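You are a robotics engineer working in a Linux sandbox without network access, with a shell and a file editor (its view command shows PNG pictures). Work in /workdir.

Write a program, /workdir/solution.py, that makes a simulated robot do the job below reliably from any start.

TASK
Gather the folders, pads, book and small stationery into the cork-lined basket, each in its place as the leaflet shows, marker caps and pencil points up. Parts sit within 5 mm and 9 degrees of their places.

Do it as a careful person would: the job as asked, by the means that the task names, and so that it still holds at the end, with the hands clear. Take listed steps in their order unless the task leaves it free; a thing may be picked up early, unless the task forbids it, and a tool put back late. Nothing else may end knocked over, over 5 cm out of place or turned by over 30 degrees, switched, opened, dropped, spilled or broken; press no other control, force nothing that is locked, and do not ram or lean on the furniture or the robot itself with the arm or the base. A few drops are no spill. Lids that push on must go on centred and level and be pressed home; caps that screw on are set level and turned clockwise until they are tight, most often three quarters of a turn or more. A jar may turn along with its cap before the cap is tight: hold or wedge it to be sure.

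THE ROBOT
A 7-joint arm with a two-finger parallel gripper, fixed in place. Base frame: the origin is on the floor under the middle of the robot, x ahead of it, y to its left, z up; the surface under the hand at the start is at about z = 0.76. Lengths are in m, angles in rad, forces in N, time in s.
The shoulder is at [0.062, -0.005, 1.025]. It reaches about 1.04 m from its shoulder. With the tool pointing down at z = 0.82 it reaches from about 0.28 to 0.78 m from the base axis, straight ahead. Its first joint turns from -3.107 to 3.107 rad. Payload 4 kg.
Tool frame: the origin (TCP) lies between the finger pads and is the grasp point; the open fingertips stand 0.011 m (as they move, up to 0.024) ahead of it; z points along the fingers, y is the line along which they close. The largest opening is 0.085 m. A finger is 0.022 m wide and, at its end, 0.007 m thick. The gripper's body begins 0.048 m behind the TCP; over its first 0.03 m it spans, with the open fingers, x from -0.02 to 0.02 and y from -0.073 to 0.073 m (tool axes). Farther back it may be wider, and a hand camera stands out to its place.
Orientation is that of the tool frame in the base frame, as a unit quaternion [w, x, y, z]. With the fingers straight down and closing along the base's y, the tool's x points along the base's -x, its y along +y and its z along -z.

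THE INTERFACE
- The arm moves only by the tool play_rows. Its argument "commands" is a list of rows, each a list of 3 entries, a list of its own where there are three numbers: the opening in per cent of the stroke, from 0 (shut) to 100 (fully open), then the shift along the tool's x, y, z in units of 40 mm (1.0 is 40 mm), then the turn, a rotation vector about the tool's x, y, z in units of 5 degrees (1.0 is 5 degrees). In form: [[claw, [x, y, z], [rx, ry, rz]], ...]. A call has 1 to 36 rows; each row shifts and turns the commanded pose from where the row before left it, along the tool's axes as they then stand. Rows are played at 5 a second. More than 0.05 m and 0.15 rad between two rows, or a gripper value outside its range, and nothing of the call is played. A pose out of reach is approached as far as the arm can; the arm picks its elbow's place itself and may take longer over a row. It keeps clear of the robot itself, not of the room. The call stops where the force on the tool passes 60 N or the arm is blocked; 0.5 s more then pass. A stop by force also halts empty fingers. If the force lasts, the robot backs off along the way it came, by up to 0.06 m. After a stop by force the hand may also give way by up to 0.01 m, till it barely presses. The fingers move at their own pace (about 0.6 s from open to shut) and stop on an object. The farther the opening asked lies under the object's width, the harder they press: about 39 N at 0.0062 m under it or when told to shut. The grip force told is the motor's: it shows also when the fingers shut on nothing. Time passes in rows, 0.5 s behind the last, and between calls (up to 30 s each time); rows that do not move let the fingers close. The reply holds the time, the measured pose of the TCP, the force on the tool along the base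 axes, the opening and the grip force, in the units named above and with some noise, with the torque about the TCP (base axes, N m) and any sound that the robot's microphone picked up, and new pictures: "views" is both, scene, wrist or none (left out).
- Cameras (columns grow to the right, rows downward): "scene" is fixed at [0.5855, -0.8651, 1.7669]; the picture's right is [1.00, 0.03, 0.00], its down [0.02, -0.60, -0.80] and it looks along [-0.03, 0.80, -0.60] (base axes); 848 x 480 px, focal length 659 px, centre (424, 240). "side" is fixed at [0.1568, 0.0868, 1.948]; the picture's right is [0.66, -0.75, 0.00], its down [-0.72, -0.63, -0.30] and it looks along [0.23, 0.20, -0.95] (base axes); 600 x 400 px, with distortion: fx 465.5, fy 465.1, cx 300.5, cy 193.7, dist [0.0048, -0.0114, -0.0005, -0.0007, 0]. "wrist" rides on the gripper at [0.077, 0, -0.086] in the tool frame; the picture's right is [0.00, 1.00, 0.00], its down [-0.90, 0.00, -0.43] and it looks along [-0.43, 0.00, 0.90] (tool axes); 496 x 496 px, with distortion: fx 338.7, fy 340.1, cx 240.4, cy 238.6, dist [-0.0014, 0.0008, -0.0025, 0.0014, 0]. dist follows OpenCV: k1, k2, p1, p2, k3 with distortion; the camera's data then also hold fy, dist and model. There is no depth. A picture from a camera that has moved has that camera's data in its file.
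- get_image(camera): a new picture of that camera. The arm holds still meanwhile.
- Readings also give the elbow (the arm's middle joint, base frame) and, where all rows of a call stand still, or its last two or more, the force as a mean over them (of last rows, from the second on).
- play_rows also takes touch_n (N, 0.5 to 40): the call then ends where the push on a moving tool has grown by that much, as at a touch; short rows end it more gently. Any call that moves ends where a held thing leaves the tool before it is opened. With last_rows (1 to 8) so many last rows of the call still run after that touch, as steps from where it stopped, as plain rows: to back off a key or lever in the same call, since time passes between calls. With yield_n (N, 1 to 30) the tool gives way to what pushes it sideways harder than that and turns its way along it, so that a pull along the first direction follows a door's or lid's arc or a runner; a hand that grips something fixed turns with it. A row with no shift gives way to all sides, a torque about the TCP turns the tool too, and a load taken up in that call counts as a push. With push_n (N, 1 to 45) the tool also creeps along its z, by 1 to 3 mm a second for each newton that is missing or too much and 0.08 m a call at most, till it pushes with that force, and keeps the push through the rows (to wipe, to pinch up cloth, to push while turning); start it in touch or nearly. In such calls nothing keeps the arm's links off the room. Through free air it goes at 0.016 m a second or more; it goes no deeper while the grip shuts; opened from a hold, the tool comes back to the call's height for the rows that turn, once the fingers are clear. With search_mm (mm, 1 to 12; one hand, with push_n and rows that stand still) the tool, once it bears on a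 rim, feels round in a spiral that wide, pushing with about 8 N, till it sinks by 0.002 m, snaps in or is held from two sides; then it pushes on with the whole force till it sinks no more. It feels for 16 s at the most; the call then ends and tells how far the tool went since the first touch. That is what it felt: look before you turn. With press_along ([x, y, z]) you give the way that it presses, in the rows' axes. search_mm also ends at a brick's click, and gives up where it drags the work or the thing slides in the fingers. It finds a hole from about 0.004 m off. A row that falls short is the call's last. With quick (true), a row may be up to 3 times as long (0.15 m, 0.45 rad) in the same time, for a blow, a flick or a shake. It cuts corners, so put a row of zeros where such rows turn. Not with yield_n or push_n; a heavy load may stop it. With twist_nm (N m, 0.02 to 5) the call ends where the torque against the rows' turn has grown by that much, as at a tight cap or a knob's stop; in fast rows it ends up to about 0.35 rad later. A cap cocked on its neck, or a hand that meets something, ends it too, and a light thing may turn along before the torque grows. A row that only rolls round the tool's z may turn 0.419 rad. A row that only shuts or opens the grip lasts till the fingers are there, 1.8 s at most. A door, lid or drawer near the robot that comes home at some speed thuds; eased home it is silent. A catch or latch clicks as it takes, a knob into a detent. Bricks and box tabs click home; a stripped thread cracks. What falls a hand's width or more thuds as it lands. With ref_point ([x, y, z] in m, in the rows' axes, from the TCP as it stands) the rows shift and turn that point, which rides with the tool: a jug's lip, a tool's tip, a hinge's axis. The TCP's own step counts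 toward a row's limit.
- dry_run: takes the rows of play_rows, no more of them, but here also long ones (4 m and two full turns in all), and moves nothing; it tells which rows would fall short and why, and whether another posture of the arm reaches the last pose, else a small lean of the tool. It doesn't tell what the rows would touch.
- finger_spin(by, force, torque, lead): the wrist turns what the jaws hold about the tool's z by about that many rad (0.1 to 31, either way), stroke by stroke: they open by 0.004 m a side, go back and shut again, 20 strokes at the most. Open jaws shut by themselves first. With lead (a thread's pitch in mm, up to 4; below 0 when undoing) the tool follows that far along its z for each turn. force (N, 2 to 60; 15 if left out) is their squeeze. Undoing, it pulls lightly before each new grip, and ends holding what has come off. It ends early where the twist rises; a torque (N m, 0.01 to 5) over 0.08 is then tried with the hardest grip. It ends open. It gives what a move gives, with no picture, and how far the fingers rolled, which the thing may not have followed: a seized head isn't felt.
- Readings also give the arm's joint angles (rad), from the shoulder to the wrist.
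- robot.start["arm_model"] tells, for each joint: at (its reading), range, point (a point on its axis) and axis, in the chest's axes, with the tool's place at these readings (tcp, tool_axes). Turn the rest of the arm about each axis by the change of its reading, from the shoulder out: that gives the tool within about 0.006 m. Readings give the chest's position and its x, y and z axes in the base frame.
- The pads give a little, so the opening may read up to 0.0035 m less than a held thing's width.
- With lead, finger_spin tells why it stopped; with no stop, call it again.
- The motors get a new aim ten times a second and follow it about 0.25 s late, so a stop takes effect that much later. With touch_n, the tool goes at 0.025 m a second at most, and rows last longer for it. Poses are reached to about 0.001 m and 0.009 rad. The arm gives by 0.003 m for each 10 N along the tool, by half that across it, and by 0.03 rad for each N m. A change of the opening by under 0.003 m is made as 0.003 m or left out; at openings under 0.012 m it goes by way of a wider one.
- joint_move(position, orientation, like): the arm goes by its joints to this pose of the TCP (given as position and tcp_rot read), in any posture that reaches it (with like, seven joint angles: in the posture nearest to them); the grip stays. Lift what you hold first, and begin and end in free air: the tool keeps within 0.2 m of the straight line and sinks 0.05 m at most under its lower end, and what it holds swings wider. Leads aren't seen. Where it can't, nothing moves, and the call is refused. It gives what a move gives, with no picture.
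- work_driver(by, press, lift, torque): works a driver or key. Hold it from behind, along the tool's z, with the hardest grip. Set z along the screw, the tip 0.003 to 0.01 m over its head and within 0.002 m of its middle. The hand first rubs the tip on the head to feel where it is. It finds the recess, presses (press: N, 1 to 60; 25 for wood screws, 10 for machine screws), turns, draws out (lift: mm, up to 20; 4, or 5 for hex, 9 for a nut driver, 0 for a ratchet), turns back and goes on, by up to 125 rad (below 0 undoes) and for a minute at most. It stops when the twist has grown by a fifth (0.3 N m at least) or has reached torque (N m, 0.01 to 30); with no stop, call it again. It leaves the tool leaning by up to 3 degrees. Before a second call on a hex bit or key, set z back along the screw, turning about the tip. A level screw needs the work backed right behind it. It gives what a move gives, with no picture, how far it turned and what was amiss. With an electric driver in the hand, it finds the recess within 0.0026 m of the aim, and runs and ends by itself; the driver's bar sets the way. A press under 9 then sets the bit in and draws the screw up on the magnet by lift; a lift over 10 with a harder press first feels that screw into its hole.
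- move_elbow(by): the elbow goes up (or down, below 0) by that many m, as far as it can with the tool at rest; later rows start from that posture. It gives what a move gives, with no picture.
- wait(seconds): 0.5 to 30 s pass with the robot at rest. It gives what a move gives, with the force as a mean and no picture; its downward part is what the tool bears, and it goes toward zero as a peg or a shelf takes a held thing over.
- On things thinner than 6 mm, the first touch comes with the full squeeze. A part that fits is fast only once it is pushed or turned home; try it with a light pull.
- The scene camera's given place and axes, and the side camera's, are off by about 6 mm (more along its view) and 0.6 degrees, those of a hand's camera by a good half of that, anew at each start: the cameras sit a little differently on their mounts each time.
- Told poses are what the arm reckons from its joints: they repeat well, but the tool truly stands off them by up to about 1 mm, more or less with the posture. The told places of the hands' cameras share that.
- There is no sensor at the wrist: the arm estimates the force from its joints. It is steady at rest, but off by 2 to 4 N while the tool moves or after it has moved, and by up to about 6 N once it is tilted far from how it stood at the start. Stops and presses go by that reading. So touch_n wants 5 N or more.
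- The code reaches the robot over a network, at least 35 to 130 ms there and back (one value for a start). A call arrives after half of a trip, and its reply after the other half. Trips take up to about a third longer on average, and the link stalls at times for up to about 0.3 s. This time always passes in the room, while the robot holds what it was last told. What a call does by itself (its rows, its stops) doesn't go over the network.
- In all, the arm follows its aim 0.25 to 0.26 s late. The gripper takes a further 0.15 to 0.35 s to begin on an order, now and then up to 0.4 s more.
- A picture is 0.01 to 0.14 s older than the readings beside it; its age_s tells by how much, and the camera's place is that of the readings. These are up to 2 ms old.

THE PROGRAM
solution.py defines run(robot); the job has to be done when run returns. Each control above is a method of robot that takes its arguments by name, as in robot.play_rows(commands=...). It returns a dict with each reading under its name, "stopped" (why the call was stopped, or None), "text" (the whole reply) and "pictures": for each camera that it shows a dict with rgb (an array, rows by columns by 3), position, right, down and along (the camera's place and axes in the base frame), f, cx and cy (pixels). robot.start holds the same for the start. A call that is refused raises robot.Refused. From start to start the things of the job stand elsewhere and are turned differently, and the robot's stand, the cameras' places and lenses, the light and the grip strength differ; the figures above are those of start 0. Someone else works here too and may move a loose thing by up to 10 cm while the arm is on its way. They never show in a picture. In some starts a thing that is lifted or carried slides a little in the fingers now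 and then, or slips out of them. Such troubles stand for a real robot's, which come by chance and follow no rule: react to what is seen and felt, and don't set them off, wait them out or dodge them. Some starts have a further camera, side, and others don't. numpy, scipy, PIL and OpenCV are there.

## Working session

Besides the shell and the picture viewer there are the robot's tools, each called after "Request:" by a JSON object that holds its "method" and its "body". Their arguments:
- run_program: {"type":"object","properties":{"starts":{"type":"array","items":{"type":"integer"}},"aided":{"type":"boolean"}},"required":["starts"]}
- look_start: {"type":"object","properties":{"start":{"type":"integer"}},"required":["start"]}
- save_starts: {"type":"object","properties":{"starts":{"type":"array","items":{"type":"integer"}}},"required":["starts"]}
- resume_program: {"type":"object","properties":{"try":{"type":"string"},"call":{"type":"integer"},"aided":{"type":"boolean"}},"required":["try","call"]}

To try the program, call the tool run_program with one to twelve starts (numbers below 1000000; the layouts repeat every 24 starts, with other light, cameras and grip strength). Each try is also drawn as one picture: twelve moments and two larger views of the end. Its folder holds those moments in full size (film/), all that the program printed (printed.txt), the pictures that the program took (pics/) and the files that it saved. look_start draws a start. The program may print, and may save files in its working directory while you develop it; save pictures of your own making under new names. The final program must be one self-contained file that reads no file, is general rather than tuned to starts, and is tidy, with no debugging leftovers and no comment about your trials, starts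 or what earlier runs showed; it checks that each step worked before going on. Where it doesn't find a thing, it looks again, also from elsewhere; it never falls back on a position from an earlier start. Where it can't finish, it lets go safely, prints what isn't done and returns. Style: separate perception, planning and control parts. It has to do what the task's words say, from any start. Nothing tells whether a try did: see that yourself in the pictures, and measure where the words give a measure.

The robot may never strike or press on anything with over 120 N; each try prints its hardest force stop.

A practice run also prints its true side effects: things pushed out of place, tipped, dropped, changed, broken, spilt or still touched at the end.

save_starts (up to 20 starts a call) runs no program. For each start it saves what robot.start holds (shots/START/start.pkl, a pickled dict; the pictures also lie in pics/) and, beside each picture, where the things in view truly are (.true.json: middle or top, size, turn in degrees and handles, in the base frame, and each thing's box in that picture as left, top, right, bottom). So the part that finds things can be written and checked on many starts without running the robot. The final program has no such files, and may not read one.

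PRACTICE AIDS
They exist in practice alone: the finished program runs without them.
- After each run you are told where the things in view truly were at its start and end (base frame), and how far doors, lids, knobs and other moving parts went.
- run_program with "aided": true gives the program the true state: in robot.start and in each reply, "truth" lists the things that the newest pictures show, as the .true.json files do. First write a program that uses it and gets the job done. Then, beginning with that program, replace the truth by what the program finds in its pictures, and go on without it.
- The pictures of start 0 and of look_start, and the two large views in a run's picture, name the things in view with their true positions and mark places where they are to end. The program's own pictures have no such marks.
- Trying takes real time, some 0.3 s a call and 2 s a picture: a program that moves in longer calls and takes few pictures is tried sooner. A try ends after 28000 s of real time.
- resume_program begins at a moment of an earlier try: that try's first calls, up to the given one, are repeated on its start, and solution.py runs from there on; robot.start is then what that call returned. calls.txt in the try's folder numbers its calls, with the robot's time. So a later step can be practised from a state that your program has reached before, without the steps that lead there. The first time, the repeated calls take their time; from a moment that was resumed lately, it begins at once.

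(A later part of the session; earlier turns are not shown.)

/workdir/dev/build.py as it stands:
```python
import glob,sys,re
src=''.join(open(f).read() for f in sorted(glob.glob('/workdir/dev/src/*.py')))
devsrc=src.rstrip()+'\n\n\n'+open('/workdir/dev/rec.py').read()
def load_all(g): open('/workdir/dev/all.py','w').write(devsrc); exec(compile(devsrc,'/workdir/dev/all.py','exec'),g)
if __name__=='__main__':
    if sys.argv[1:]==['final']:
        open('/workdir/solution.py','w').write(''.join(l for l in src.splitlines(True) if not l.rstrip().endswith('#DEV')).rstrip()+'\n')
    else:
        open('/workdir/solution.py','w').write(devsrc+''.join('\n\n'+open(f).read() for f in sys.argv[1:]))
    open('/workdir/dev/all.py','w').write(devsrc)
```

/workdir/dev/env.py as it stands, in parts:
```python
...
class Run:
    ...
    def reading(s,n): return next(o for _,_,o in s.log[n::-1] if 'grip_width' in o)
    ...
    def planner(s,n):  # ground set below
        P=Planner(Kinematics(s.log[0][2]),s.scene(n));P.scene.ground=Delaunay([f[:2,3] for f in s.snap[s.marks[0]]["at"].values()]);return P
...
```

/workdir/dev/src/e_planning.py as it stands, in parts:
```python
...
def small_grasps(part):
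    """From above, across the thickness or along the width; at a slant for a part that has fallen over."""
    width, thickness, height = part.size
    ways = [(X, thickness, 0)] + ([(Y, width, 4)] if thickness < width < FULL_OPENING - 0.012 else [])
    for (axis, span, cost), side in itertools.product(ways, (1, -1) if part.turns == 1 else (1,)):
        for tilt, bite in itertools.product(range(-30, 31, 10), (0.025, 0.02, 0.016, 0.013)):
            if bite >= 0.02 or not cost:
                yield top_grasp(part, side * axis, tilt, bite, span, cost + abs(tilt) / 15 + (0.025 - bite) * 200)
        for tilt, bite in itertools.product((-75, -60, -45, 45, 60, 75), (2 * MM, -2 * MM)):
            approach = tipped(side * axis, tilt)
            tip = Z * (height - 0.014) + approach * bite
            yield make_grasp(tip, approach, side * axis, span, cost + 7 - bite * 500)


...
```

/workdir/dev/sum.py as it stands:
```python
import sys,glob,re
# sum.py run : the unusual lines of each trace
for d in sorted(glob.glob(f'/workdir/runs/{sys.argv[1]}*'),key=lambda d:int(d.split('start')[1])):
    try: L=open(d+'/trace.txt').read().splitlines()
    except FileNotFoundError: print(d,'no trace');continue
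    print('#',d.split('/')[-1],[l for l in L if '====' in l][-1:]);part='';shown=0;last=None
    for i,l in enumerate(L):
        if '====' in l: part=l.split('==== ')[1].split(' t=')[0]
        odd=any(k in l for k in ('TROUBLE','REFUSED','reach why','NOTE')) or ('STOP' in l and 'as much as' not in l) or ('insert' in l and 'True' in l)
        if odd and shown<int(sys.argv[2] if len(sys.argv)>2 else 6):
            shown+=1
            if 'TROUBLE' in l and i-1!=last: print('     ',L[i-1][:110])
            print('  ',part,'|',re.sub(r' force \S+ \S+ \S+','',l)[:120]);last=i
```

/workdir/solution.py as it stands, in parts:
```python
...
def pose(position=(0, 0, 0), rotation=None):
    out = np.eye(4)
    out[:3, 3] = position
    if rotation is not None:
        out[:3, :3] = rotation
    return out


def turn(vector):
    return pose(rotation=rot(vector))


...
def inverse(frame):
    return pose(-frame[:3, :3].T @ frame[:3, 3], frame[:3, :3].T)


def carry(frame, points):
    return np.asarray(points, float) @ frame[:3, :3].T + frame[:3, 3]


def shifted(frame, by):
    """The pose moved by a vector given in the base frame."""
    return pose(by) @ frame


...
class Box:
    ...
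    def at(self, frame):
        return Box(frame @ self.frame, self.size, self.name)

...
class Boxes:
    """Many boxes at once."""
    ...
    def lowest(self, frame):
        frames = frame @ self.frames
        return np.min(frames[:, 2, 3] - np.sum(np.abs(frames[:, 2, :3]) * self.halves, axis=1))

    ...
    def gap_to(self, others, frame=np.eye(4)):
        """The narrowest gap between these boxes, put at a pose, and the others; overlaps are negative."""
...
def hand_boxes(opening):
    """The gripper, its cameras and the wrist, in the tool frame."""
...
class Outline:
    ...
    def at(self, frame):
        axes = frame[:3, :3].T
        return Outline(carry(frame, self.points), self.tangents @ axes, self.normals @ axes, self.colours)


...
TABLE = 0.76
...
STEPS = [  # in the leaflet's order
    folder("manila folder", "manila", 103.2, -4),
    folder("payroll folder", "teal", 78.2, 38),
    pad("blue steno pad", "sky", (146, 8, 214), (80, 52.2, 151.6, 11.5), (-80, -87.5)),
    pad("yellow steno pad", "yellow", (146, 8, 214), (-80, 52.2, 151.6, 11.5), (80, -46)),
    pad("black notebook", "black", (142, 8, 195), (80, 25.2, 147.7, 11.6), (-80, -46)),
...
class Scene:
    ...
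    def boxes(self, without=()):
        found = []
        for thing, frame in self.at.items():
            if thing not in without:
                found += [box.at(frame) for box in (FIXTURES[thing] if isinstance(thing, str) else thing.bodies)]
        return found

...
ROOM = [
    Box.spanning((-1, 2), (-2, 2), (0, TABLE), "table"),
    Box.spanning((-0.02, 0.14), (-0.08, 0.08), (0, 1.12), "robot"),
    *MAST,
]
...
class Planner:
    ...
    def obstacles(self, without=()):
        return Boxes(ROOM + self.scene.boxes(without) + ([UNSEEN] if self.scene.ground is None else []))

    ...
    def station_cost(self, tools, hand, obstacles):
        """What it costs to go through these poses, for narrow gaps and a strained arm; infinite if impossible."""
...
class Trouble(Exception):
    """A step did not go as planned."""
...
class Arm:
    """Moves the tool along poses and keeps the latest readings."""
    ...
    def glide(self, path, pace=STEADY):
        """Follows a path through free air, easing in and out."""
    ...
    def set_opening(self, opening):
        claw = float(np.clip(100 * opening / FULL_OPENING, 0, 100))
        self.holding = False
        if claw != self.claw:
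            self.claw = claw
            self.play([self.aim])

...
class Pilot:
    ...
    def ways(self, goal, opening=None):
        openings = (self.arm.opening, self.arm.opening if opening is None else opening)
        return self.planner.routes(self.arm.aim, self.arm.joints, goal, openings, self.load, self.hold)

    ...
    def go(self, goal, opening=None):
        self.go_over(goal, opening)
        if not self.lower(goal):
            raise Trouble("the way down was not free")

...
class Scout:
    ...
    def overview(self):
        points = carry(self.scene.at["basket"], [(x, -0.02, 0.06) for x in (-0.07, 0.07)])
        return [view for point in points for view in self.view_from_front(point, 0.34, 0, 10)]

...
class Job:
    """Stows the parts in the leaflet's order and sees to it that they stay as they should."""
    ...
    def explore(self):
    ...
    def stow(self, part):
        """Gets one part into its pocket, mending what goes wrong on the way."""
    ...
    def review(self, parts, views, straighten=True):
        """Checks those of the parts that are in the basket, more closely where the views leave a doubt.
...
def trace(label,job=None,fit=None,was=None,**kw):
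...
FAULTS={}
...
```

```bash
cd /workdir/dev; sed -i 's/(-75, -60, -45, 45, 60, 75)/(-69, -57, -45, 45, 57, 69)/' src/e_planning.py; cd ..; python3 dev/build.py; cd dev; timeout 550 python3 t36.py 1 24 small | grep -v stapler; cat rec.py; ls faults.py
```

```text
5 grey charger [ 0.23 -0.18] gap 8  25.0 detour 0.4 4s
10 teal charger [-0.03 -0.19] gap 28  16.9 detour 0.4 5s
1 staple box [ 0.34 -0.2 ] gap 30  13.8 detour 1.2 4s
10 glue stick [ 0.27 -0.14] gap 30  10.8 1s
0 grey charger [ 0.03 -0.17] gap 4  NONE 3s
0 pink cube [ 0.28 -0.13] gap 24  20.0 detour 3.2 7s
7 teal charger [-0.01 -0.2 ] gap 28  19.9 detour 0.9 9s
5 teal charger [-0.01 -0.19] gap 22  NONE 3s
4 teal charger [-0.04 -0.17] gap 11  NONE 3s
7 grey charger [ 0.29 -0.09] gap 30  18.2 detour 0.4 5s
7 teal charger [ 0.22 -0.13] gap 2  NONE 3s
1 glue stick [ 0.22 -0.08] gap 4  11.4 1s
8 teal charger [-0.03 -0.21] gap 30  26.6 detour 0.4 10s
1 staple box [ 0.37 -0.15] gap 30  24.0 detour 1.2 4s
8 grey charger [ 0.06 -0.17] gap 9  18.2 detour 1.5 5s
4 teal charger [-0.03 -0.19] gap 30  27.7 detour 0.7 6s
3 grey charger [ 0.49 -0.15] gap 30  14.5 detour 1.0 4s
6 staple box [ 0.47 -0.04] gap 22  15.8 detour 1.2 4s
14
import pickle as _pickle, time as _time, copy as _copy, traceback as _tb
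_T0=_time.time();_LOG=[];_LINES=[];_SNAP={}
class Recorder:
    def __init__(s,r): s._r=r; s.start=r.start; s.Refused=r.Refused; _LOG.clear();_LINES.clear();_SNAP.clear();_LOG.append(('start',{},s.strip(r.start)))
    def strip(s,o):
        o=dict(o)
        if o.get('pictures'): o['pictures']={k:dict(v,rgb=cv2.imencode('.png',np.asarray(v['rgb']))[1]) for k,v in o['pictures'].items()}
        return o
    def __getattr__(s,n):
        f=getattr(s._r,n)
        def g(**k):
            try: o=f(**k)
            except s.Refused as e: _LOG.append((n,k,{'refused':str(e)}));trace('REFUSED',why=str(e));raise
            _LOG.append((n,k,s.strip(o)))
            if o.get('stopped'): trace('STOP',call=n,why=o['stopped'][:70],force=np.array(o['wrist_force']))
            return o
        return g
    def save(s):
        _pickle.dump(_LOG,open('rec.pkl','wb'));_pickle.dump(_SNAP,open('snap.pkl','wb'));open('trace.txt','w').write('\n'.join(_LINES)+'\n')
def _nm(k): return k if isinstance(k,str) else k.name
def trace(label,job=None,fit=None,was=None,**kw):
    n=len(_LOG)-1;t='%4d %s'%(n,label)
    if job is not None:
        _SNAP[n]=dict(at={_nm(k):v.copy() for k,v in job.scene.at.items()},placed=[p.name for p in job.scene.placed],mount=job.pilot.mount,gains=job.pilot.gains,claw=job.arm.claw,label=label)
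        t+=' t=%.0f wall %.0f cpu %.0f'%(job.arm.reading['time'],_time.time()-_T0,_time.process_time())
    if fit is not None:
        _SNAP[(n,label)]=(fit.frame,was)
        t+=' sup %.2f n %d'%(fit.support,fit.count)
        if was is not None:
            d=inverse(was)@fit.frame;t+=' d %s r %s'%(' '.join('%.1f'%x for x in d[:3,3]*1000),' '.join('%.1f'%x for x in np.degrees(rotvec(d))))
    for k,v in kw.items(): t+=' %s %s'%(k,' '.join('%.1f'%x for x in np.ravel(v)) if isinstance(v,(float,np.ndarray)) else str(v)[:70])
    _LINES.append(t)

FAULTS={}
def fault(where,h,part):
    f=FAULTS.get((where,part.name))
    if f: FAULTS[where,part.name]=f[1:];trace('NOTE fault '+where);f[0](h,part)ls: cannot access 'faults.py': No such file or directory
```

```bash
cd /workdir/dev; cat > faults.py <<'E'
def _drop(height):
    def f(h,part):
        arm,sc=h.arm,h.scene;r=np.random.default_rng(int(abs(arm.reading['time'])*10));U=r.uniform
        tool=arm.aim;arm.glide([shifted(tool,Z*.03)],Arm.GENTLE);ob=Boxes(ROOM[1:]+sc.boxes([part]));now=sc.at[part];c0=carry(now,part.middle)
        for _ in range(3000):
            c=c0+r.normal(0,.09,3);c[2]=c0[2];f=pose(c)@turn(Z*U(-1.5,1.5))@pose(-c0)@now
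            f=shifted(f,Z*(TABLE-Boxes(part.bodies).lowest(f)))
            goal=shifted(f,Z*height)@inverse(h.pilot.hold)
            if Boxes(part.bodies).gap_to(ob,f)>.02 and sc.ground.find_simplex(c[:2])>=0 and h.planner.station_cost([goal],Boxes(hand_boxes(.06)),h.planner.obstacles([part]))<2 and any(h.pilot.ways(goal)): break
        h.pilot.go(goal);arm.set_opening(h.plan.grasp.wide);arm.set_opening(0)
        raise Trouble('it slipped from the fingers')
    return f
for _n,_h in [('left pencil',.08),('right pencil',.12),('red marker',.1),('yellow stapler',.06),('teal charger',.08),('glue stick',.08),('staple box',.06)]: FAULTS['lift',_n]=[_drop(_h)]
def _run(self):
    self.explore();todo=[p for p in STEPS if p.name in('left pencil','right pencil','red marker','yellow stapler','red stapler','teal charger','glue stick','staple box')]
    self.ATTEMPTS=5
    for part in todo: self.stow(part)
    self.review(todo,self.scout.overview());trace("==== end", job=self)
Job.run=_run
Job.report=lambda self:print({p.name:str(t) for p,t in self.troubles.items()})
E
cd ..; python3 dev/build.py dev/faults.py; tail -5 solution.py
```

```text
    self.ATTEMPTS=5
    for part in todo: self.stow(part)
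    self.review(todo,self.scout.overview());trace("==== end", job=self)
Job.run=_run
Job.report=lambda self:print({p.name:str(t) for p,t in self.troubles.items()})
```

Request:
{"method": "run_program", "body": {"starts": [32,33,35,26,29,31], "aided": true}}

```text
start 32: the program ran to its end; ended at 1071 s after 476 calls; force stops 0; side effects: none; picture: runs/014_start32/film.png
truly, at the start (base frame, m): manila folder middle [0.21, 0.66, 0.878], turned 42.0 degrees; payroll folder middle [0.182, 0.691, 0.878], turned 42.0 degrees; steno pad middle [0.3, 0.68, 0.872], turned 42.0 degrees; steno pad middle [0.21, 0.541, 0.872], turned 42.0 degrees; spiral notebook middle [0.328, 0.649, 0.862], turned 42.0 degrees; spiral notebook middle [0.182, 0.572, 0.862], turned 42.0 degrees; paperback book middle [0.342, 0.605, 0.852], turned 42.0 degrees; battery pack middle [0.231, 0.503, 0.82], turned 42.0 degrees; pencil middle [0.672, 0.14, 0.779], turned -55.0 degrees; pencil middle [0.719, 0.075, 0.779], turned -55.0 degrees; flip chart marker middle [0.696, 0.106, 0.783], turned -55.0 degrees; flip chart marker middle [0.742, 0.041, 0.783], turned -55.0 degrees; flip chart marker middle [0.65, 0.172, 0.783], turned -55.0 degrees; stapler middle [0.445, 0.15, 0.774], turned 116.0 degrees; stapler middle [0.234, 0.34, 0.774], turned -92.0 degrees; wall charger middle [0.61, -0.045, 0.79], turned 151.0 degrees
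truly, at the end (base frame, m): manila folder middle [0.21, 0.66, 0.878], turned 42.0 degrees; payroll folder middle [0.182, 0.691, 0.878], turned 42.0 degrees; steno pad middle [0.3, 0.68, 0.872], turned 42.0 degrees; steno pad middle [0.21, 0.541, 0.872], turned 42.0 degrees; spiral notebook middle [0.328, 0.649, 0.862], turned 42.0 degrees; spiral notebook middle [0.182, 0.572, 0.862], turned 42.0 degrees; paperback book middle [0.342, 0.605, 0.852], turned 42.0 degrees; battery pack middle [0.231, 0.503, 0.82], turned 42.0 degrees; pencil middle [0.809, 0.232, 0.764], turned -179.0 degrees; pencil middle [0.547, 0.295, 0.861], turned -105.0 degrees; flip chart marker middle [0.76, -0.124, 0.768], turned 33.0 degrees; flip chart marker middle [0.744, 0.039, 0.783], turned -54.0 degrees; flip chart marker middle [0.661, 0.177, 0.783], turned -55.0 degrees; stapler middle [0.367, 0.411, 0.821], turned -45.0 degrees; stapler middle [0.438, 0.339, 0.821], turned -45.0 degrees; wall charger middle [0.61, -0.045, 0.79], turned 151.0 degrees
{'right pencil': 'there is no way to take it', 'red marker': 'it was not found', 'glue stick': 'there is no way to take it'}

start 33: the program ran to its end; ended at 950 s after 418 calls; force stops 0; side effects: none; picture: runs/014_start33/film.png
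truly, at the start (base frame, m): manila folder middle [0.169, 0.637, 0.878], turned 44.0 degrees; payroll folder middle [0.14, 0.667, 0.878], turned 44.0 degrees; steno pad middle [0.259, 0.659, 0.872], turned 44.0 degrees; steno pad middle [0.172, 0.518, 0.872], turned 44.0 degrees; spiral notebook middle [0.288, 0.629, 0.862], turned 44.0 degrees; spiral notebook middle [0.143, 0.549, 0.862], turned 44.0 degrees; paperback book middle [0.302, 0.585, 0.852], turned 44.0 degrees; battery pack middle [0.194, 0.481, 0.82], turned 44.0 degrees; pencil middle [0.669, 0.215, 0.779], turned -45.0 degrees; pencil middle [0.725, 0.159, 0.779], turned -45.0 degrees; flip chart marker middle [0.698, 0.186, 0.783], turned -45.0 degrees; flip chart marker middle [0.754, 0.13, 0.783], turned -45.0 degrees; flip chart marker middle [0.641, 0.243, 0.783], turned -45.0 degrees; stapler middle [0.543, 0.146, 0.774], turned 143.0 degrees; stapler middle [0.278, 0.322, 0.774], turned -67.0 degrees; wall charger middle [0.828, 0.093, 0.79], turned -179.0 degrees
truly, at the end (base frame, m): manila folder middle [0.169, 0.637, 0.878], turned 44.0 degrees; payroll folder middle [0.14, 0.667, 0.878], turned 44.0 degrees; steno pad middle [0.259, 0.659, 0.872], turned 44.0 degrees; steno pad middle [0.172, 0.518, 0.872], turned 44.0 degrees; spiral notebook middle [0.288, 0.629, 0.862], turned 44.0 degrees; spiral notebook middle [0.143, 0.549, 0.862], turned 44.0 degrees; paperback book middle [0.302, 0.585, 0.852], turned 44.0 degrees; battery pack middle [0.194, 0.481, 0.82], turned 44.0 degrees; pencil middle [0.509, 0.327, 0.86], turned -15.0 degrees; pencil middle [0.536, 0.301, 0.86], turned -15.0 degrees; flip chart marker middle [0.461, 0.321, 0.846], turned -75.0 degrees; flip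 chart marker middle [0.754, 0.131, 0.783], turned -45.0 degrees; flip chart marker middle [0.643, 0.246, 0.783], turned -45.0 degrees; stapler middle [0.333, 0.443, 0.821], turned -45.0 degrees; stapler middle [0.27, 0.328, 0.771], turned -70.0 degrees; wall charger middle [0.828, 0.093, 0.79], turned -179.0 degrees
{'yellow stapler': 'there is no way to take it', 'teal charger': 'the way down was not free', 'glue stick': 'there is no way to take it'}

start 35: the program ran to its end; ended at 1338 s after 612 calls; force stops 0; side effects: none; picture: runs/014_start35/film.png
truly, at the start (base frame, m): manila folder middle [0.52, 0.443, 0.878], turned -6.0 degrees; payroll folder middle [0.525, 0.485, 0.878], turned -6.0 degrees; steno pad middle [0.595, 0.389, 0.872], turned -6.0 degrees; steno pad middle [0.431, 0.365, 0.872], turned -6.0 degrees; spiral notebook middle [0.59, 0.347, 0.862], turned -6.0 degrees; spiral notebook middle [0.436, 0.407, 0.862], turned -6.0 degrees; paperback book middle [0.565, 0.308, 0.852], turned -6.0 degrees; battery pack middle [0.416, 0.325, 0.82], turned -6.0 degrees; pencil middle [0.527, -0.233, 0.779], turned -93.0 degrees; pencil middle [0.523, -0.313, 0.779], turned -93.0 degrees; flip chart marker middle [0.525, -0.274, 0.783], turned -93.0 degrees; flip chart marker middle [0.521, -0.354, 0.783], turned -93.0 degrees; flip chart marker middle [0.529, -0.194, 0.783], turned -93.0 degrees; stapler middle [0.316, -0.018, 0.774], turned 110.0 degrees; stapler middle [0.305, 0.261, 0.774], turned -87.0 degrees; wall charger middle [0.37, -0.236, 0.79], turned 136.0 degrees
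truly, at the end (base frame, m): manila folder middle [0.52, 0.443, 0.878], turned -6.0 degrees; payroll folder middle [0.525, 0.485, 0.878], turned -6.0 degrees; steno pad middle [0.595, 0.389, 0.872], turned -6.0 degrees; steno pad middle [0.431, 0.365, 0.872], turned -6.0 degrees; spiral notebook middle [0.59, 0.347, 0.862], turned -6.0 degrees; spiral notebook middle [0.436, 0.407, 0.862], turned -6.0 degrees; paperback book middle [0.565, 0.308, 0.852], turned -6.0 degrees; battery pack middle [0.416, 0.325, 0.82], turned -6.0 degrees; pencil middle [0.493, -0.028, 0.86], turned 14.0 degrees; pencil middle [0.492, -0.067, 0.86], turned 13.0 degrees; flip chart marker middle [0.453, 0.001, 0.846], turned -13.0 degrees; flip chart marker middle [0.52, -0.357, 0.783], turned -93.0 degrees; flip chart marker middle [0.529, -0.198, 0.783], turned -93.0 degrees; stapler middle [0.45, 0.179, 0.821], turned -90.0 degrees; stapler middle [0.449, 0.08, 0.821], turned -90.0 degrees; wall charger middle [0.37, -0.236, 0.79], turned 136.0 degrees
{'teal charger': 'it was not found'}

start 26: the program ran to its end; ended at 855 s after 399 calls; force stops 0; side effects: none; picture: runs/014_start26/film.png
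truly, at the start (base frame, m): manila folder middle [0.164, 0.581, 0.878], turned 53.0 degrees; payroll folder middle [0.13, 0.607, 0.878], turned 53.0 degrees; steno pad middle [0.249, 0.617, 0.872], turned 53.0 degrees; steno pad middle [0.185, 0.464, 0.872], turned 53.0 degrees; spiral notebook middle [0.282, 0.591, 0.862], turned 53.0 degrees; spiral notebook middle [0.152, 0.49, 0.862], turned 53.0 degrees; paperback book middle [0.303, 0.55, 0.852], turned 53.0 degrees; battery pack middle [0.212, 0.431, 0.82], turned 53.0 degrees; pencil middle [0.672, 0.127, 0.779], turned -46.0 degrees; pencil middle [0.728, 0.07, 0.779], turned -46.0 degrees; flip chart marker middle [0.7, 0.098, 0.783], turned -46.0 degrees; flip chart marker middle [0.756, 0.041, 0.783], turned -46.0 degrees; flip chart marker middle [0.644, 0.155, 0.783], turned -46.0 degrees; stapler middle [0.396, 0.098, 0.774], turned 158.0 degrees; stapler middle [0.249, 0.249, 0.774], turned -106.0 degrees; wall charger middle [0.79, -0.027, 0.79], turned -13.0 degrees
truly, at the end (base frame, m): manila folder middle [0.164, 0.581, 0.878], turned 53.0 degrees; payroll folder middle [0.13, 0.607, 0.878], turned 53.0 degrees; steno pad middle [0.249, 0.617, 0.872], turned 53.0 degrees; steno pad middle [0.185, 0.464, 0.872], turned 53.0 degrees; spiral notebook middle [0.282, 0.591, 0.862], turned 53.0 degrees; spiral notebook middle [0.152, 0.49, 0.862], turned 53.0 degrees; paperback book middle [0.303, 0.55, 0.852], turned 53.0 degrees; battery pack middle [0.212, 0.431, 0.82], turned 53.0 degrees; pencil middle [0.51, 0.259, 0.86], turned -45.0 degrees; pencil middle [0.537, 0.231, 0.86], turned 15.0 degrees; flip chart marker middle [0.461, 0.251, 0.846], turned -29.0 degrees; flip chart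 marker middle [0.758, 0.039, 0.783], turned -46.0 degrees; flip chart marker middle [0.646, 0.154, 0.783], turned -46.0 degrees; stapler middle [0.334, 0.373, 0.821], turned -45.0 degrees; stapler middle [0.403, 0.304, 0.821], turned -45.0 degrees; wall charger middle [0.79, -0.027, 0.79], turned -13.0 degrees
{}

start 29: the program ran to its end; ended at 1091 s after 438 calls; force stops 0; side effects: none; picture: runs/014_start29/film.png
truly, at the start (base frame, m): manila folder middle [0.51, 0.256, 0.878], turned -1.0 degrees; payroll folder middle [0.511, 0.298, 0.878], turned -1.0 degrees; steno pad middle [0.59, 0.209, 0.872], turned -1.0 degrees; steno pad middle [0.429, 0.17, 0.872], turned -1.0 degrees; spiral notebook middle [0.589, 0.167, 0.862], turned -1.0 degrees; spiral notebook middle [0.43, 0.212, 0.862], turned -1.0 degrees; paperback book middle [0.568, 0.126, 0.852], turned -1.0 degrees; battery pack middle [0.418, 0.128, 0.82], turned -1.0 degrees; pencil middle [0.535, -0.444, 0.779], turned -90.0 degrees; pencil middle [0.535, -0.524, 0.779], turned -90.0 degrees; flip chart marker middle [0.535, -0.485, 0.783], turned -90.0 degrees; flip chart marker middle [0.535, -0.565, 0.783], turned -90.0 degrees; flip chart marker middle [0.535, -0.405, 0.783], turned -90.0 degrees; stapler middle [0.308, -0.229, 0.774], turned -177.0 degrees; stapler middle [0.292, 0.071, 0.774], turned 80.0 degrees; wall charger middle [0.29, -0.505, 0.79], turned -43.0 degrees
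truly, at the end (base frame, m): manila folder middle [0.51, 0.256, 0.878], turned -1.0 degrees; payroll folder middle [0.511, 0.298, 0.878], turned -1.0 degrees; steno pad middle [0.59, 0.209, 0.872], turned -1.0 degrees; steno pad middle [0.429, 0.17, 0.872], turned -1.0 degrees; spiral notebook middle [0.589, 0.167, 0.862], turned -1.0 degrees; spiral notebook middle [0.43, 0.212, 0.862], turned -1.0 degrees; paperback book middle [0.568, 0.126, 0.852], turned -1.0 degrees; battery pack middle [0.418, 0.128, 0.82], turned -1.0 degrees; pencil middle [0.493, -0.227, 0.86], turned -105.0 degrees; pencil middle [0.493, -0.268, 0.86], turned 8.0 degrees; flip chart marker middle [0.454, -0.199, 0.846], turned 61.0 degrees; flip chart marker middle [0.534, -0.567, 0.783], turned -90.0 degrees; flip chart marker middle [0.535, -0.407, 0.783], turned -90.0 degrees; stapler middle [0.449, -0.02, 0.821], turned -90.0 degrees; stapler middle [0.45, -0.121, 0.821], turned -90.0 degrees; wall charger middle [0.29, -0.505, 0.79], turned -43.0 degrees
{}

start 31: the program ran to its end; ended at 1464 s after 620 calls; force stops 0; side effects: none; picture: runs/014_start31/film.png
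truly, at the start (base frame, m): manila folder middle [0.539, 0.407, 0.878], turned -14.0 degrees; payroll folder middle [0.549, 0.447, 0.878], turned -14.0 degrees; steno pad middle [0.606, 0.343, 0.872], turned -14.0 degrees; steno pad middle [0.44, 0.341, 0.872], turned -14.0 degrees; spiral notebook middle [0.596, 0.302, 0.862], turned -14.0 degrees; spiral notebook middle [0.45, 0.382, 0.862], turned -14.0 degrees; paperback book middle [0.566, 0.267, 0.852], turned -14.0 degrees; battery pack middle [0.421, 0.303, 0.82], turned -14.0 degrees; pencil middle [0.522, -0.272, 0.779], turned -90.0 degrees; pencil middle [0.522, -0.352, 0.779], turned -90.0 degrees; flip chart marker middle [0.522, -0.313, 0.783], turned -90.0 degrees; flip chart marker middle [0.522, -0.393, 0.783], turned -90.0 degrees; flip chart marker middle [0.522, -0.233, 0.783], turned -90.0 degrees; stapler middle [0.313, -0.112, 0.774], turned 122.0 degrees; stapler middle [0.313, 0.156, 0.774], turned -177.0 degrees; wall charger middle [0.386, -0.314, 0.79], turned 130.0 degrees
truly, at the end (base frame, m): manila folder middle [0.539, 0.407, 0.878], turned -14.0 degrees; payroll folder middle [0.549, 0.447, 0.878], turned -14.0 degrees; steno pad middle [0.606, 0.343, 0.872], turned -14.0 degrees; steno pad middle [0.44, 0.341, 0.872], turned -14.0 degrees; spiral notebook middle [0.596, 0.302, 0.862], turned -14.0 degrees; spiral notebook middle [0.45, 0.382, 0.862], turned -14.0 degrees; paperback book middle [0.566, 0.267, 0.852], turned -14.0 degrees; battery pack middle [0.421, 0.303, 0.82], turned -14.0 degrees; pencil middle [0.493, -0.118, 0.86], turned -54.0 degrees; pencil middle [0.493, -0.079, 0.86], turned -28.0 degrees; flip chart marker middle [0.454, -0.049, 0.846],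 turned -14.0 degrees; flip chart marker middle [0.518, -0.392, 0.783], turned -88.0 degrees; flip chart marker middle [0.521, -0.23, 0.783], turned -89.0 degrees; stapler middle [0.45, 0.129, 0.821], turned -90.0 degrees; stapler middle [0.448, 0.029, 0.821], turned -90.0 degrees; wall charger middle [0.386, -0.314, 0.79], turned 130.0 degrees
{'teal charger': 'it does not go into its pocket'}
```

```bash
cd /workdir; ls; ls dev dev/src; wc -l dev/src/*.py; python3 dev/sum.py 014 40 | cut -c1-220
```

```text
dev
pics
runs
shots
solution.py
start0
dev:
a.png
all.py
b.png
build.py
c.png
cal.pkl
cmp.py
dist.py
edit.py
env.py
faults.py
final.py
follow.py
geo.py
jit.py
kins.pkl
lib0.py
m1.py
m1c.py
m2.py
mont.py
p_survey.py
pairs.py
rec.py
scenes.pkl
shapefit.py
show.py
src
src_v1
src_v2
sum.py
t1.py
t10.py
t11.py
t12.py
t13.py
t14.py
t15.py
t16.py
t17.py
t18.py
t19.py
t2.py
t20.py
t21.py
t22.py
t23.py
t24.py
t25.py
t26.py
t27.py
t28.py
t29.py
t3.py
t30.py
t31.py
t32.py
t33.py
t34.py
t35.py
t36.py
t37.py
t4.py
t5.py
t6.py
t7.py
t7v.py
t8.py
t9.py
when.py
z_0_scene.png
z_4_scene.png
z_4_side.png

dev/src:
a_geometry.py
b_robot.py
c1_shapes.py
c2_things.py
d1_views.py
d2_fits.py
d3_scene.py
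e_planning.py
f_control.py
g_scout.py
h_handler.py
i_job.py
   174 dev/src/a_geometry.py
   152 dev/src/b_robot.py
   165 dev/src/c1_shapes.py
   161 dev/src/c2_things.py
    73 dev/src/d1_views.py
   155 dev/src/d2_fits.py
   258 dev/src/d3_scene.py
   414 dev/src/e_planning.py
   182 dev/src/f_control.py
   163 dev/src/g_scout.py
   210 dev/src/h_handler.py
   125 dev/src/i_job.py
  2232 total
# 014_start26 [' 399 ==== end t=855 wall 880 cpu 34']
   left pencil |   35 NOTE fault lift
   left pencil |   42 TROUBLE why it slipped from the fingers
   left pencil |   58 NOTE reach beyond -0.8
   right pencil |   87 NOTE fault lift
   right pencil |   92 TROUBLE why it slipped from the fingers
   right pencil |  108 NOTE reach beyond -1.0
   red marker |  138 NOTE fault lift
   red marker |  143 TROUBLE why it slipped from the fingers
   red marker |  160 NOTE reach beyond 3.1
   yellow stapler |  192 NOTE fault lift
   yellow stapler |  196 TROUBLE why it slipped from the fingers
   teal charger |  262 NOTE fault lift
   teal charger |  268 TROUBLE why it slipped from the fingers
   glue stick |  306 NOTE fault lift
   glue stick |  310 TROUBLE why it slipped from the fingers
   glue stick |  329 REFUSED why it found no way there; nothing moved
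       346 track sup 0.10 n 75 d 0.9 -0.2 -0.0 r 0.0 0.0 1.1
   staple box |  347 TROUBLE why it is not where it was
   staple box |  362 NOTE fault lift
   staple box |  366 TROUBLE why it slipped from the fingers
# 014_start29 [' 438 ==== end t=1091 wall 1030 cpu 53']
   left pencil |   41 NOTE fault lift
   left pencil |   47 TROUBLE why it slipped from the fingers
   left pencil |   63 NOTE reach beyond 0.5
   right pencil |   93 NOTE fault lift
   right pencil |   99 TROUBLE why it slipped from the fingers
   right pencil |  118 NOTE reach beyond 0.6
   red marker |  149 NOTE fault lift
   red marker |  155 TROUBLE why it slipped from the fingers
   red marker |  173 NOTE reach beyond 4.3
   yellow stapler |  204 NOTE fault lift
   yellow stapler |  208 TROUBLE why it slipped from the fingers
   teal charger |  269 NOTE fault lift
   teal charger |  273 TROUBLE why it slipped from the fingers
   glue stick |  311 NOTE fault lift
   glue stick |  317 TROUBLE why it slipped from the fingers
   staple box |  354 NOTE fault lift
   staple box |  360 TROUBLE why it slipped from the fingers
   staple box |  406 NOTE nudge part left pencil met True at 0.2
   staple box |  429 NOTE nudge part right pencil met False at -0.7
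# 014_start31 [' 620 ==== end t=1464 wall 1422 cpu 69']
   left pencil |   35 NOTE fault lift
   left pencil |   41 TROUBLE why it slipped from the fingers
        78 track sup 0.04 n 114 d -0.0 -2.1 -2.4 r -0.5 -0.0 0.0
   right pencil |   79 TROUBLE why it is not where it was
   right pencil |   97 NOTE reach beyond 0.4
   right pencil |   99 NOTE fault lift
   right pencil |  100 TROUBLE why there is no free way
   red marker |  147 NOTE fault lift
   red marker |  153 TROUBLE why it slipped from the fingers
   red marker |  169 NOTE reach beyond 3.1
   yellow stapler |  198 NOTE fault lift
   yellow stapler |  204 TROUBLE why it slipped from the fingers
   teal charger |  269 NOTE fault lift
   teal charger |  273 TROUBLE why it slipped from the fingers
   teal charger |  326 insert aside 0.0 0.0 -0.0 sunk -2.3 of 12.2 stopped True
   teal charger |  329 insert aside 0.0 2.0 -0.0 sunk -4.2 of 12.2 stopped True
   teal charger |  332 insert aside -0.0 -2.0 0.0 sunk -2.4 of 12.2 stopped True
   teal charger |  335 insert aside -1.5 0.0 -0.0 sunk -2.3 of 12.2 stopped True
   teal charger |  338 insert aside 1.5 -0.0 0.0 sunk -4.1 of 12.2 stopped True
   teal charger |  341 insert aside 0.0 4.5 -0.0 sunk -4.2 of 12.2 stopped True
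   teal charger |  344 insert aside -0.0 -4.5 0.0 sunk -3.9 of 12.2 stopped True
   teal charger |  345 TROUBLE why it does not go into its pocket
   teal charger |  375 insert aside 0.0 0.0 -0.0 sunk 1.6 of 12.2 stopped True
   teal charger |  378 insert aside 0.0 2.0 -0.0 sunk 0.1 of 12.2 stopped True
   teal charger |  381 insert aside -0.0 -2.0 0.0 sunk 1.4 of 12.2 stopped True
   teal charger |  384 insert aside -1.5 0.0 -0.0 sunk -0.0 of 12.2 stopped True
   teal charger |  387 insert aside 1.5 -0.0 0.0 sunk -0.0 of 12.2 stopped True
   teal charger |  390 insert aside 0.0 4.5 -0.0 sunk 0.2 of 12.2 stopped True
   teal charger |  393 insert aside -0.0 -4.5 0.0 sunk -0.0 of 12.2 stopped True
   teal charger |  394 TROUBLE why it does not go into its pocket
   teal charger |  424 insert aside 0.0 0.0 -0.0 sunk 2.5 of 12.2 stopped True
   teal charger |  427 insert aside 0.0 2.0 -0.0 sunk 0.7 of 12.2 stopped True
   teal charger |  430 insert aside -0.0 -2.0 0.0 sunk 2.6 of 12.2 stopped True
   teal charger |  433 insert aside -1.5 0.0 -0.0 sunk 2.4 of 12.2 stopped True
   teal charger |  436 insert aside 1.5 -0.0 0.0 sunk 0.8 of 12.2 stopped True
   teal charger |  439 insert aside 0.0 4.5 -0.0 sunk 0.8 of 12.2 stopped True
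   teal charger |  442 insert aside -0.0 -4.5 0.0 sunk 0.7 of 12.2 stopped True
   teal charger |  443 TROUBLE why it does not go into its pocket
   teal charger |  473 insert aside 0.0 0.0 -0.0 sunk 2.0 of 12.2 stopped True
   teal charger |  476 insert aside 0.0 2.0 -0.0 sunk 0.6 of 12.2 stopped True
   teal charger |  479 insert aside -0.0 -2.0 0.0 sunk 1.9 of 12.2 stopped True
# 014_start32 [' 476 ==== end t=1071 wall 1187 cpu 175']
    |   18 REFUSED why it found no way there; nothing moved
   left pencil |   36 NOTE fault lift
   left pencil |   42 TROUBLE why it slipped from the fingers
   left pencil |   61 NOTE reach beyond 4.4
   left pencil |   74 insert aside -0.0 0.0 0.0 sunk 4.5 of 41.2 stopped True
   left pencil |   77 insert aside -1.9 0.5 0.0 sunk 4.6 of 41.2 stopped True
   left pencil |   80 insert aside 1.9 -0.5 -0.0 sunk 4.8 of 41.2 stopped True
   left pencil |   83 insert aside -0.4 -1.4 0.0 sunk 4.9 of 41.2 stopped True
   left pencil |   86 insert aside 0.4 1.4 0.0 sunk 4.9 of 41.2 stopped True
   left pencil |   89 insert aside -4.3 1.2 0.0 sunk 4.5 of 41.2 stopped True
       104 track sup 0.05 n 112 d -0.0 1.5 -17.4 r 1.3 -0.0 -0.0
   right pencil |  105 TROUBLE why it is not where it was
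       115 track sup 0.59 n 78 d -6.5 -0.8 -7.3 r -0.0 2.5 -0.2
   right pencil |  116 TROUBLE why there is no way to take it
   right pencil |  132 NOTE reach beyond -0.7
   right pencil |  134 NOTE fault lift
   right pencil |  143 TROUBLE why it slipped from the fingers
       154 right pencil sup 0.80 n 154 d 79.3 -38.6 -36.0 r -10.2 -18.2 1.4
   right pencil |  154 TROUBLE why there is no way to take it
       161 right pencil sup 0.77 n 150 d 0.5 -0.0 -0.2 r -0.0 -0.1 -0.0
   right pencil |  161 TROUBLE why there is no way to take it
       165 track sup 0.09 n 112 d -0.0 -8.8 -8.1 r -4.0 -0.0 -0.0
   red marker |  166 TROUBLE why it is not where it was
   red marker |  181 NOTE fault lift
   red marker |  190 TROUBLE why it slipped from the fingers
       208 red marker sup 0.18 n 154 d -182.6 -1.1 45.4 r 0.2 -23.3 0.3
   red marker |  208 TROUBLE why it was not found
       219 red marker sup 0.16 n 152 d -182.3 -1.1 45.4 r 0.2 -23.4 0.3
   red marker |  219 TROUBLE why it was not found
       230 red marker sup 0.19 n 153 d -182.8 -1.1 45.3 r 0.2 -23.1 0.3
   red marker |  230 TROUBLE why it was not found
   yellow stapler |  243 NOTE fault lift
   yellow stapler |  247 TROUBLE why it slipped from the fingers
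       265 STOP call play_rows why stopped in row 8: the force on the tool changed by as much as was aske force -0.2
   yellow stapler |  266 TROUBLE why the fingers did not get hold of it
   teal charger |  352 NOTE fault lift
   teal charger |  358 TROUBLE why it slipped from the fingers
   glue stick |  395 NOTE fault lift
   glue stick |  399 TROUBLE why it slipped from the fingers
       407 glue stick sup 0.80 n 100 d -25.1 9.4 10.5 r 23.7 -114.1 -114.2
   glue stick |  407 TROUBLE why there is no way to take it
       412 glue stick sup 0.77 n 100 d -0.4 -0.0 0.3 r 0.0 0.0 -0.0
   glue stick |  412 TROUBLE why there is no way to take it
       417 glue stick sup 0.78 n 99 d 0.1 0.0 0.0 r 0.0 0.0 -0.0
   glue stick |  417 TROUBLE why there is no way to take it
       422 glue stick sup 0.77 n 98 d 0.1 -0.0 0.2 r 0.0 -0.0 0.0
   glue stick |  422 TROUBLE why there is no way to take it
   staple box |  432 NOTE fault lift
   staple box |  436 TROUBLE why it slipped from the fingers
# 014_start33 [' 418 ==== end t=950 wall 1065 cpu 136']
   left pencil |   39 NOTE fault lift
   left pencil |   45 TROUBLE why it slipped from the fingers
   left pencil |   62 NOTE reach beyond 4.1
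   right pencil |   91 NOTE fault lift
   right pencil |   96 TROUBLE why it slipped from the fingers
   right pencil |  113 NOTE reach beyond 0.3
   red marker |  138 NOTE fault lift
   red marker |  142 TROUBLE why it slipped from the fingers
   red marker |  158 NOTE reach beyond 4.5
   yellow stapler |  190 NOTE fault lift
   yellow stapler |  196 TROUBLE why it slipped from the fingers
       204 yellow stapler sup 0.72 n 70 d -8.6 -18.8 10.4 r -90.0 2.6 -2.6
   yellow stapler |  204 TROUBLE why there is no way to take it
       209 yellow stapler sup 0.75 n 70 d 0.4 -0.0 -0.2 r 0.0 0.1 -0.0
   yellow stapler |  209 TROUBLE why there is no way to take it
       214 yellow stapler sup 0.74 n 70 d 0.1 0.0 0.2 r -0.0 -0.0 -0.0
   yellow stapler |  214 TROUBLE why there is no way to take it
       219 yellow stapler sup 0.73 n 70 d -0.3 0.0 0.0 r -0.0 0.2 -0.0
   yellow stapler |  219 TROUBLE why there is no way to take it
   teal charger |  252 NOTE fault lift
   teal charger |  258 TROUBLE why it slipped from the fingers
       281 STOP call play_rows why stopped in row 7: the force on the tool changed by as much as was aske force 2.6 
   teal charger |  282 TROUBLE why the way down was not free
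       296 STOP call play_rows why stopped in row 8: the force on the tool changed by as much as was aske force 1.9 
   teal charger |  297 TROUBLE why the way down was not free
       309 STOP call play_rows why stopped in row 13: the force on the tool changed by as much as was ask force 1.2 
   teal charger |  310 TROUBLE why the way down was not free
       323 STOP call play_rows why stopped in row 8: the force on the tool changed by as much as was aske force 2.0 
   teal charger |  324 TROUBLE why the way down was not free
   glue stick |  344 NOTE fault lift
   glue stick |  350 TROUBLE why it slipped from the fingers
       358 glue stick sup 0.61 n 92 d 38.9 -18.4 10.5 r 89.9 -6.6 -6.5
   glue stick |  358 TROUBLE why there is no way to take it
       363 glue stick sup 0.64 n 96 d -0.8 0.0 96.7 r 0.0 179.2 0.0
   glue stick |  363 TROUBLE why there is no way to take it
       368 glue stick sup 0.66 n 95 d 0.1 -0.0 0.1 r -0.0 0.1 0.0
   glue stick |  368 TROUBLE why there is no way to take it
       373 glue stick sup 0.65 n 95 d -0.0 -0.0 -0.1 r 0.0 -0.1 0.0
   glue stick |  373 TROUBLE why there is no way to take it
   staple box |  382 NOTE fault lift
   staple box |  386 TROUBLE why it slipped from the fingers
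# 014_start35 [' 612 ==== end t=1338 wall 1303 cpu 75']
   left pencil |   38 NOTE fault lift
   left pencil |   42 TROUBLE why it slipped from the fingers
   left pencil |   60 NOTE reach beyond 0.1
   right pencil |   85 NOTE fault lift
   right pencil |   91 TROUBLE why it slipped from the fingers
   right pencil |  108 NOTE reach beyond -0.2
   red marker |  133 NOTE fault lift
   red marker |  138 TROUBLE why it slipped from the fingers
   red marker |  154 NOTE reach beyond 3.8
   yellow stapler |  183 NOTE fault lift
   yellow stapler |  187 TROUBLE why it slipped from the fingers
   teal charger |  257 NOTE fault lift
   teal charger |  263 TROUBLE why it slipped from the fingers
       308 teal charger sup 0.00 n 0
   teal charger |  308 TROUBLE why it was not found
       352 teal charger sup 0.00 n 0
   teal charger |  352 TROUBLE why it was not found
       396 teal charger sup 0.00 n 0
   teal charger |  396 TROUBLE why it was not found
       440 teal charger sup 0.00 n 0
   teal charger |  440 TROUBLE why it was not found
   glue stick |  450 NOTE fault lift
   glue stick |  454 TROUBLE why it slipped from the fingers
   staple box |  493 NOTE fault lift
   staple box |  499 TROUBLE why it slipped from the fingers
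   staple box |  533 REFUSED why it found no way there; nothing moved
   staple box |  544 NOTE nudge part left pencil met True at 0.1
   staple box |  560 NOTE nudge part left pencil met True at 0.3
   staple box |  576 NOTE nudge part left pencil met True at 0.1
   staple box |  600 NOTE nudge part right pencil met True at 0.1
```

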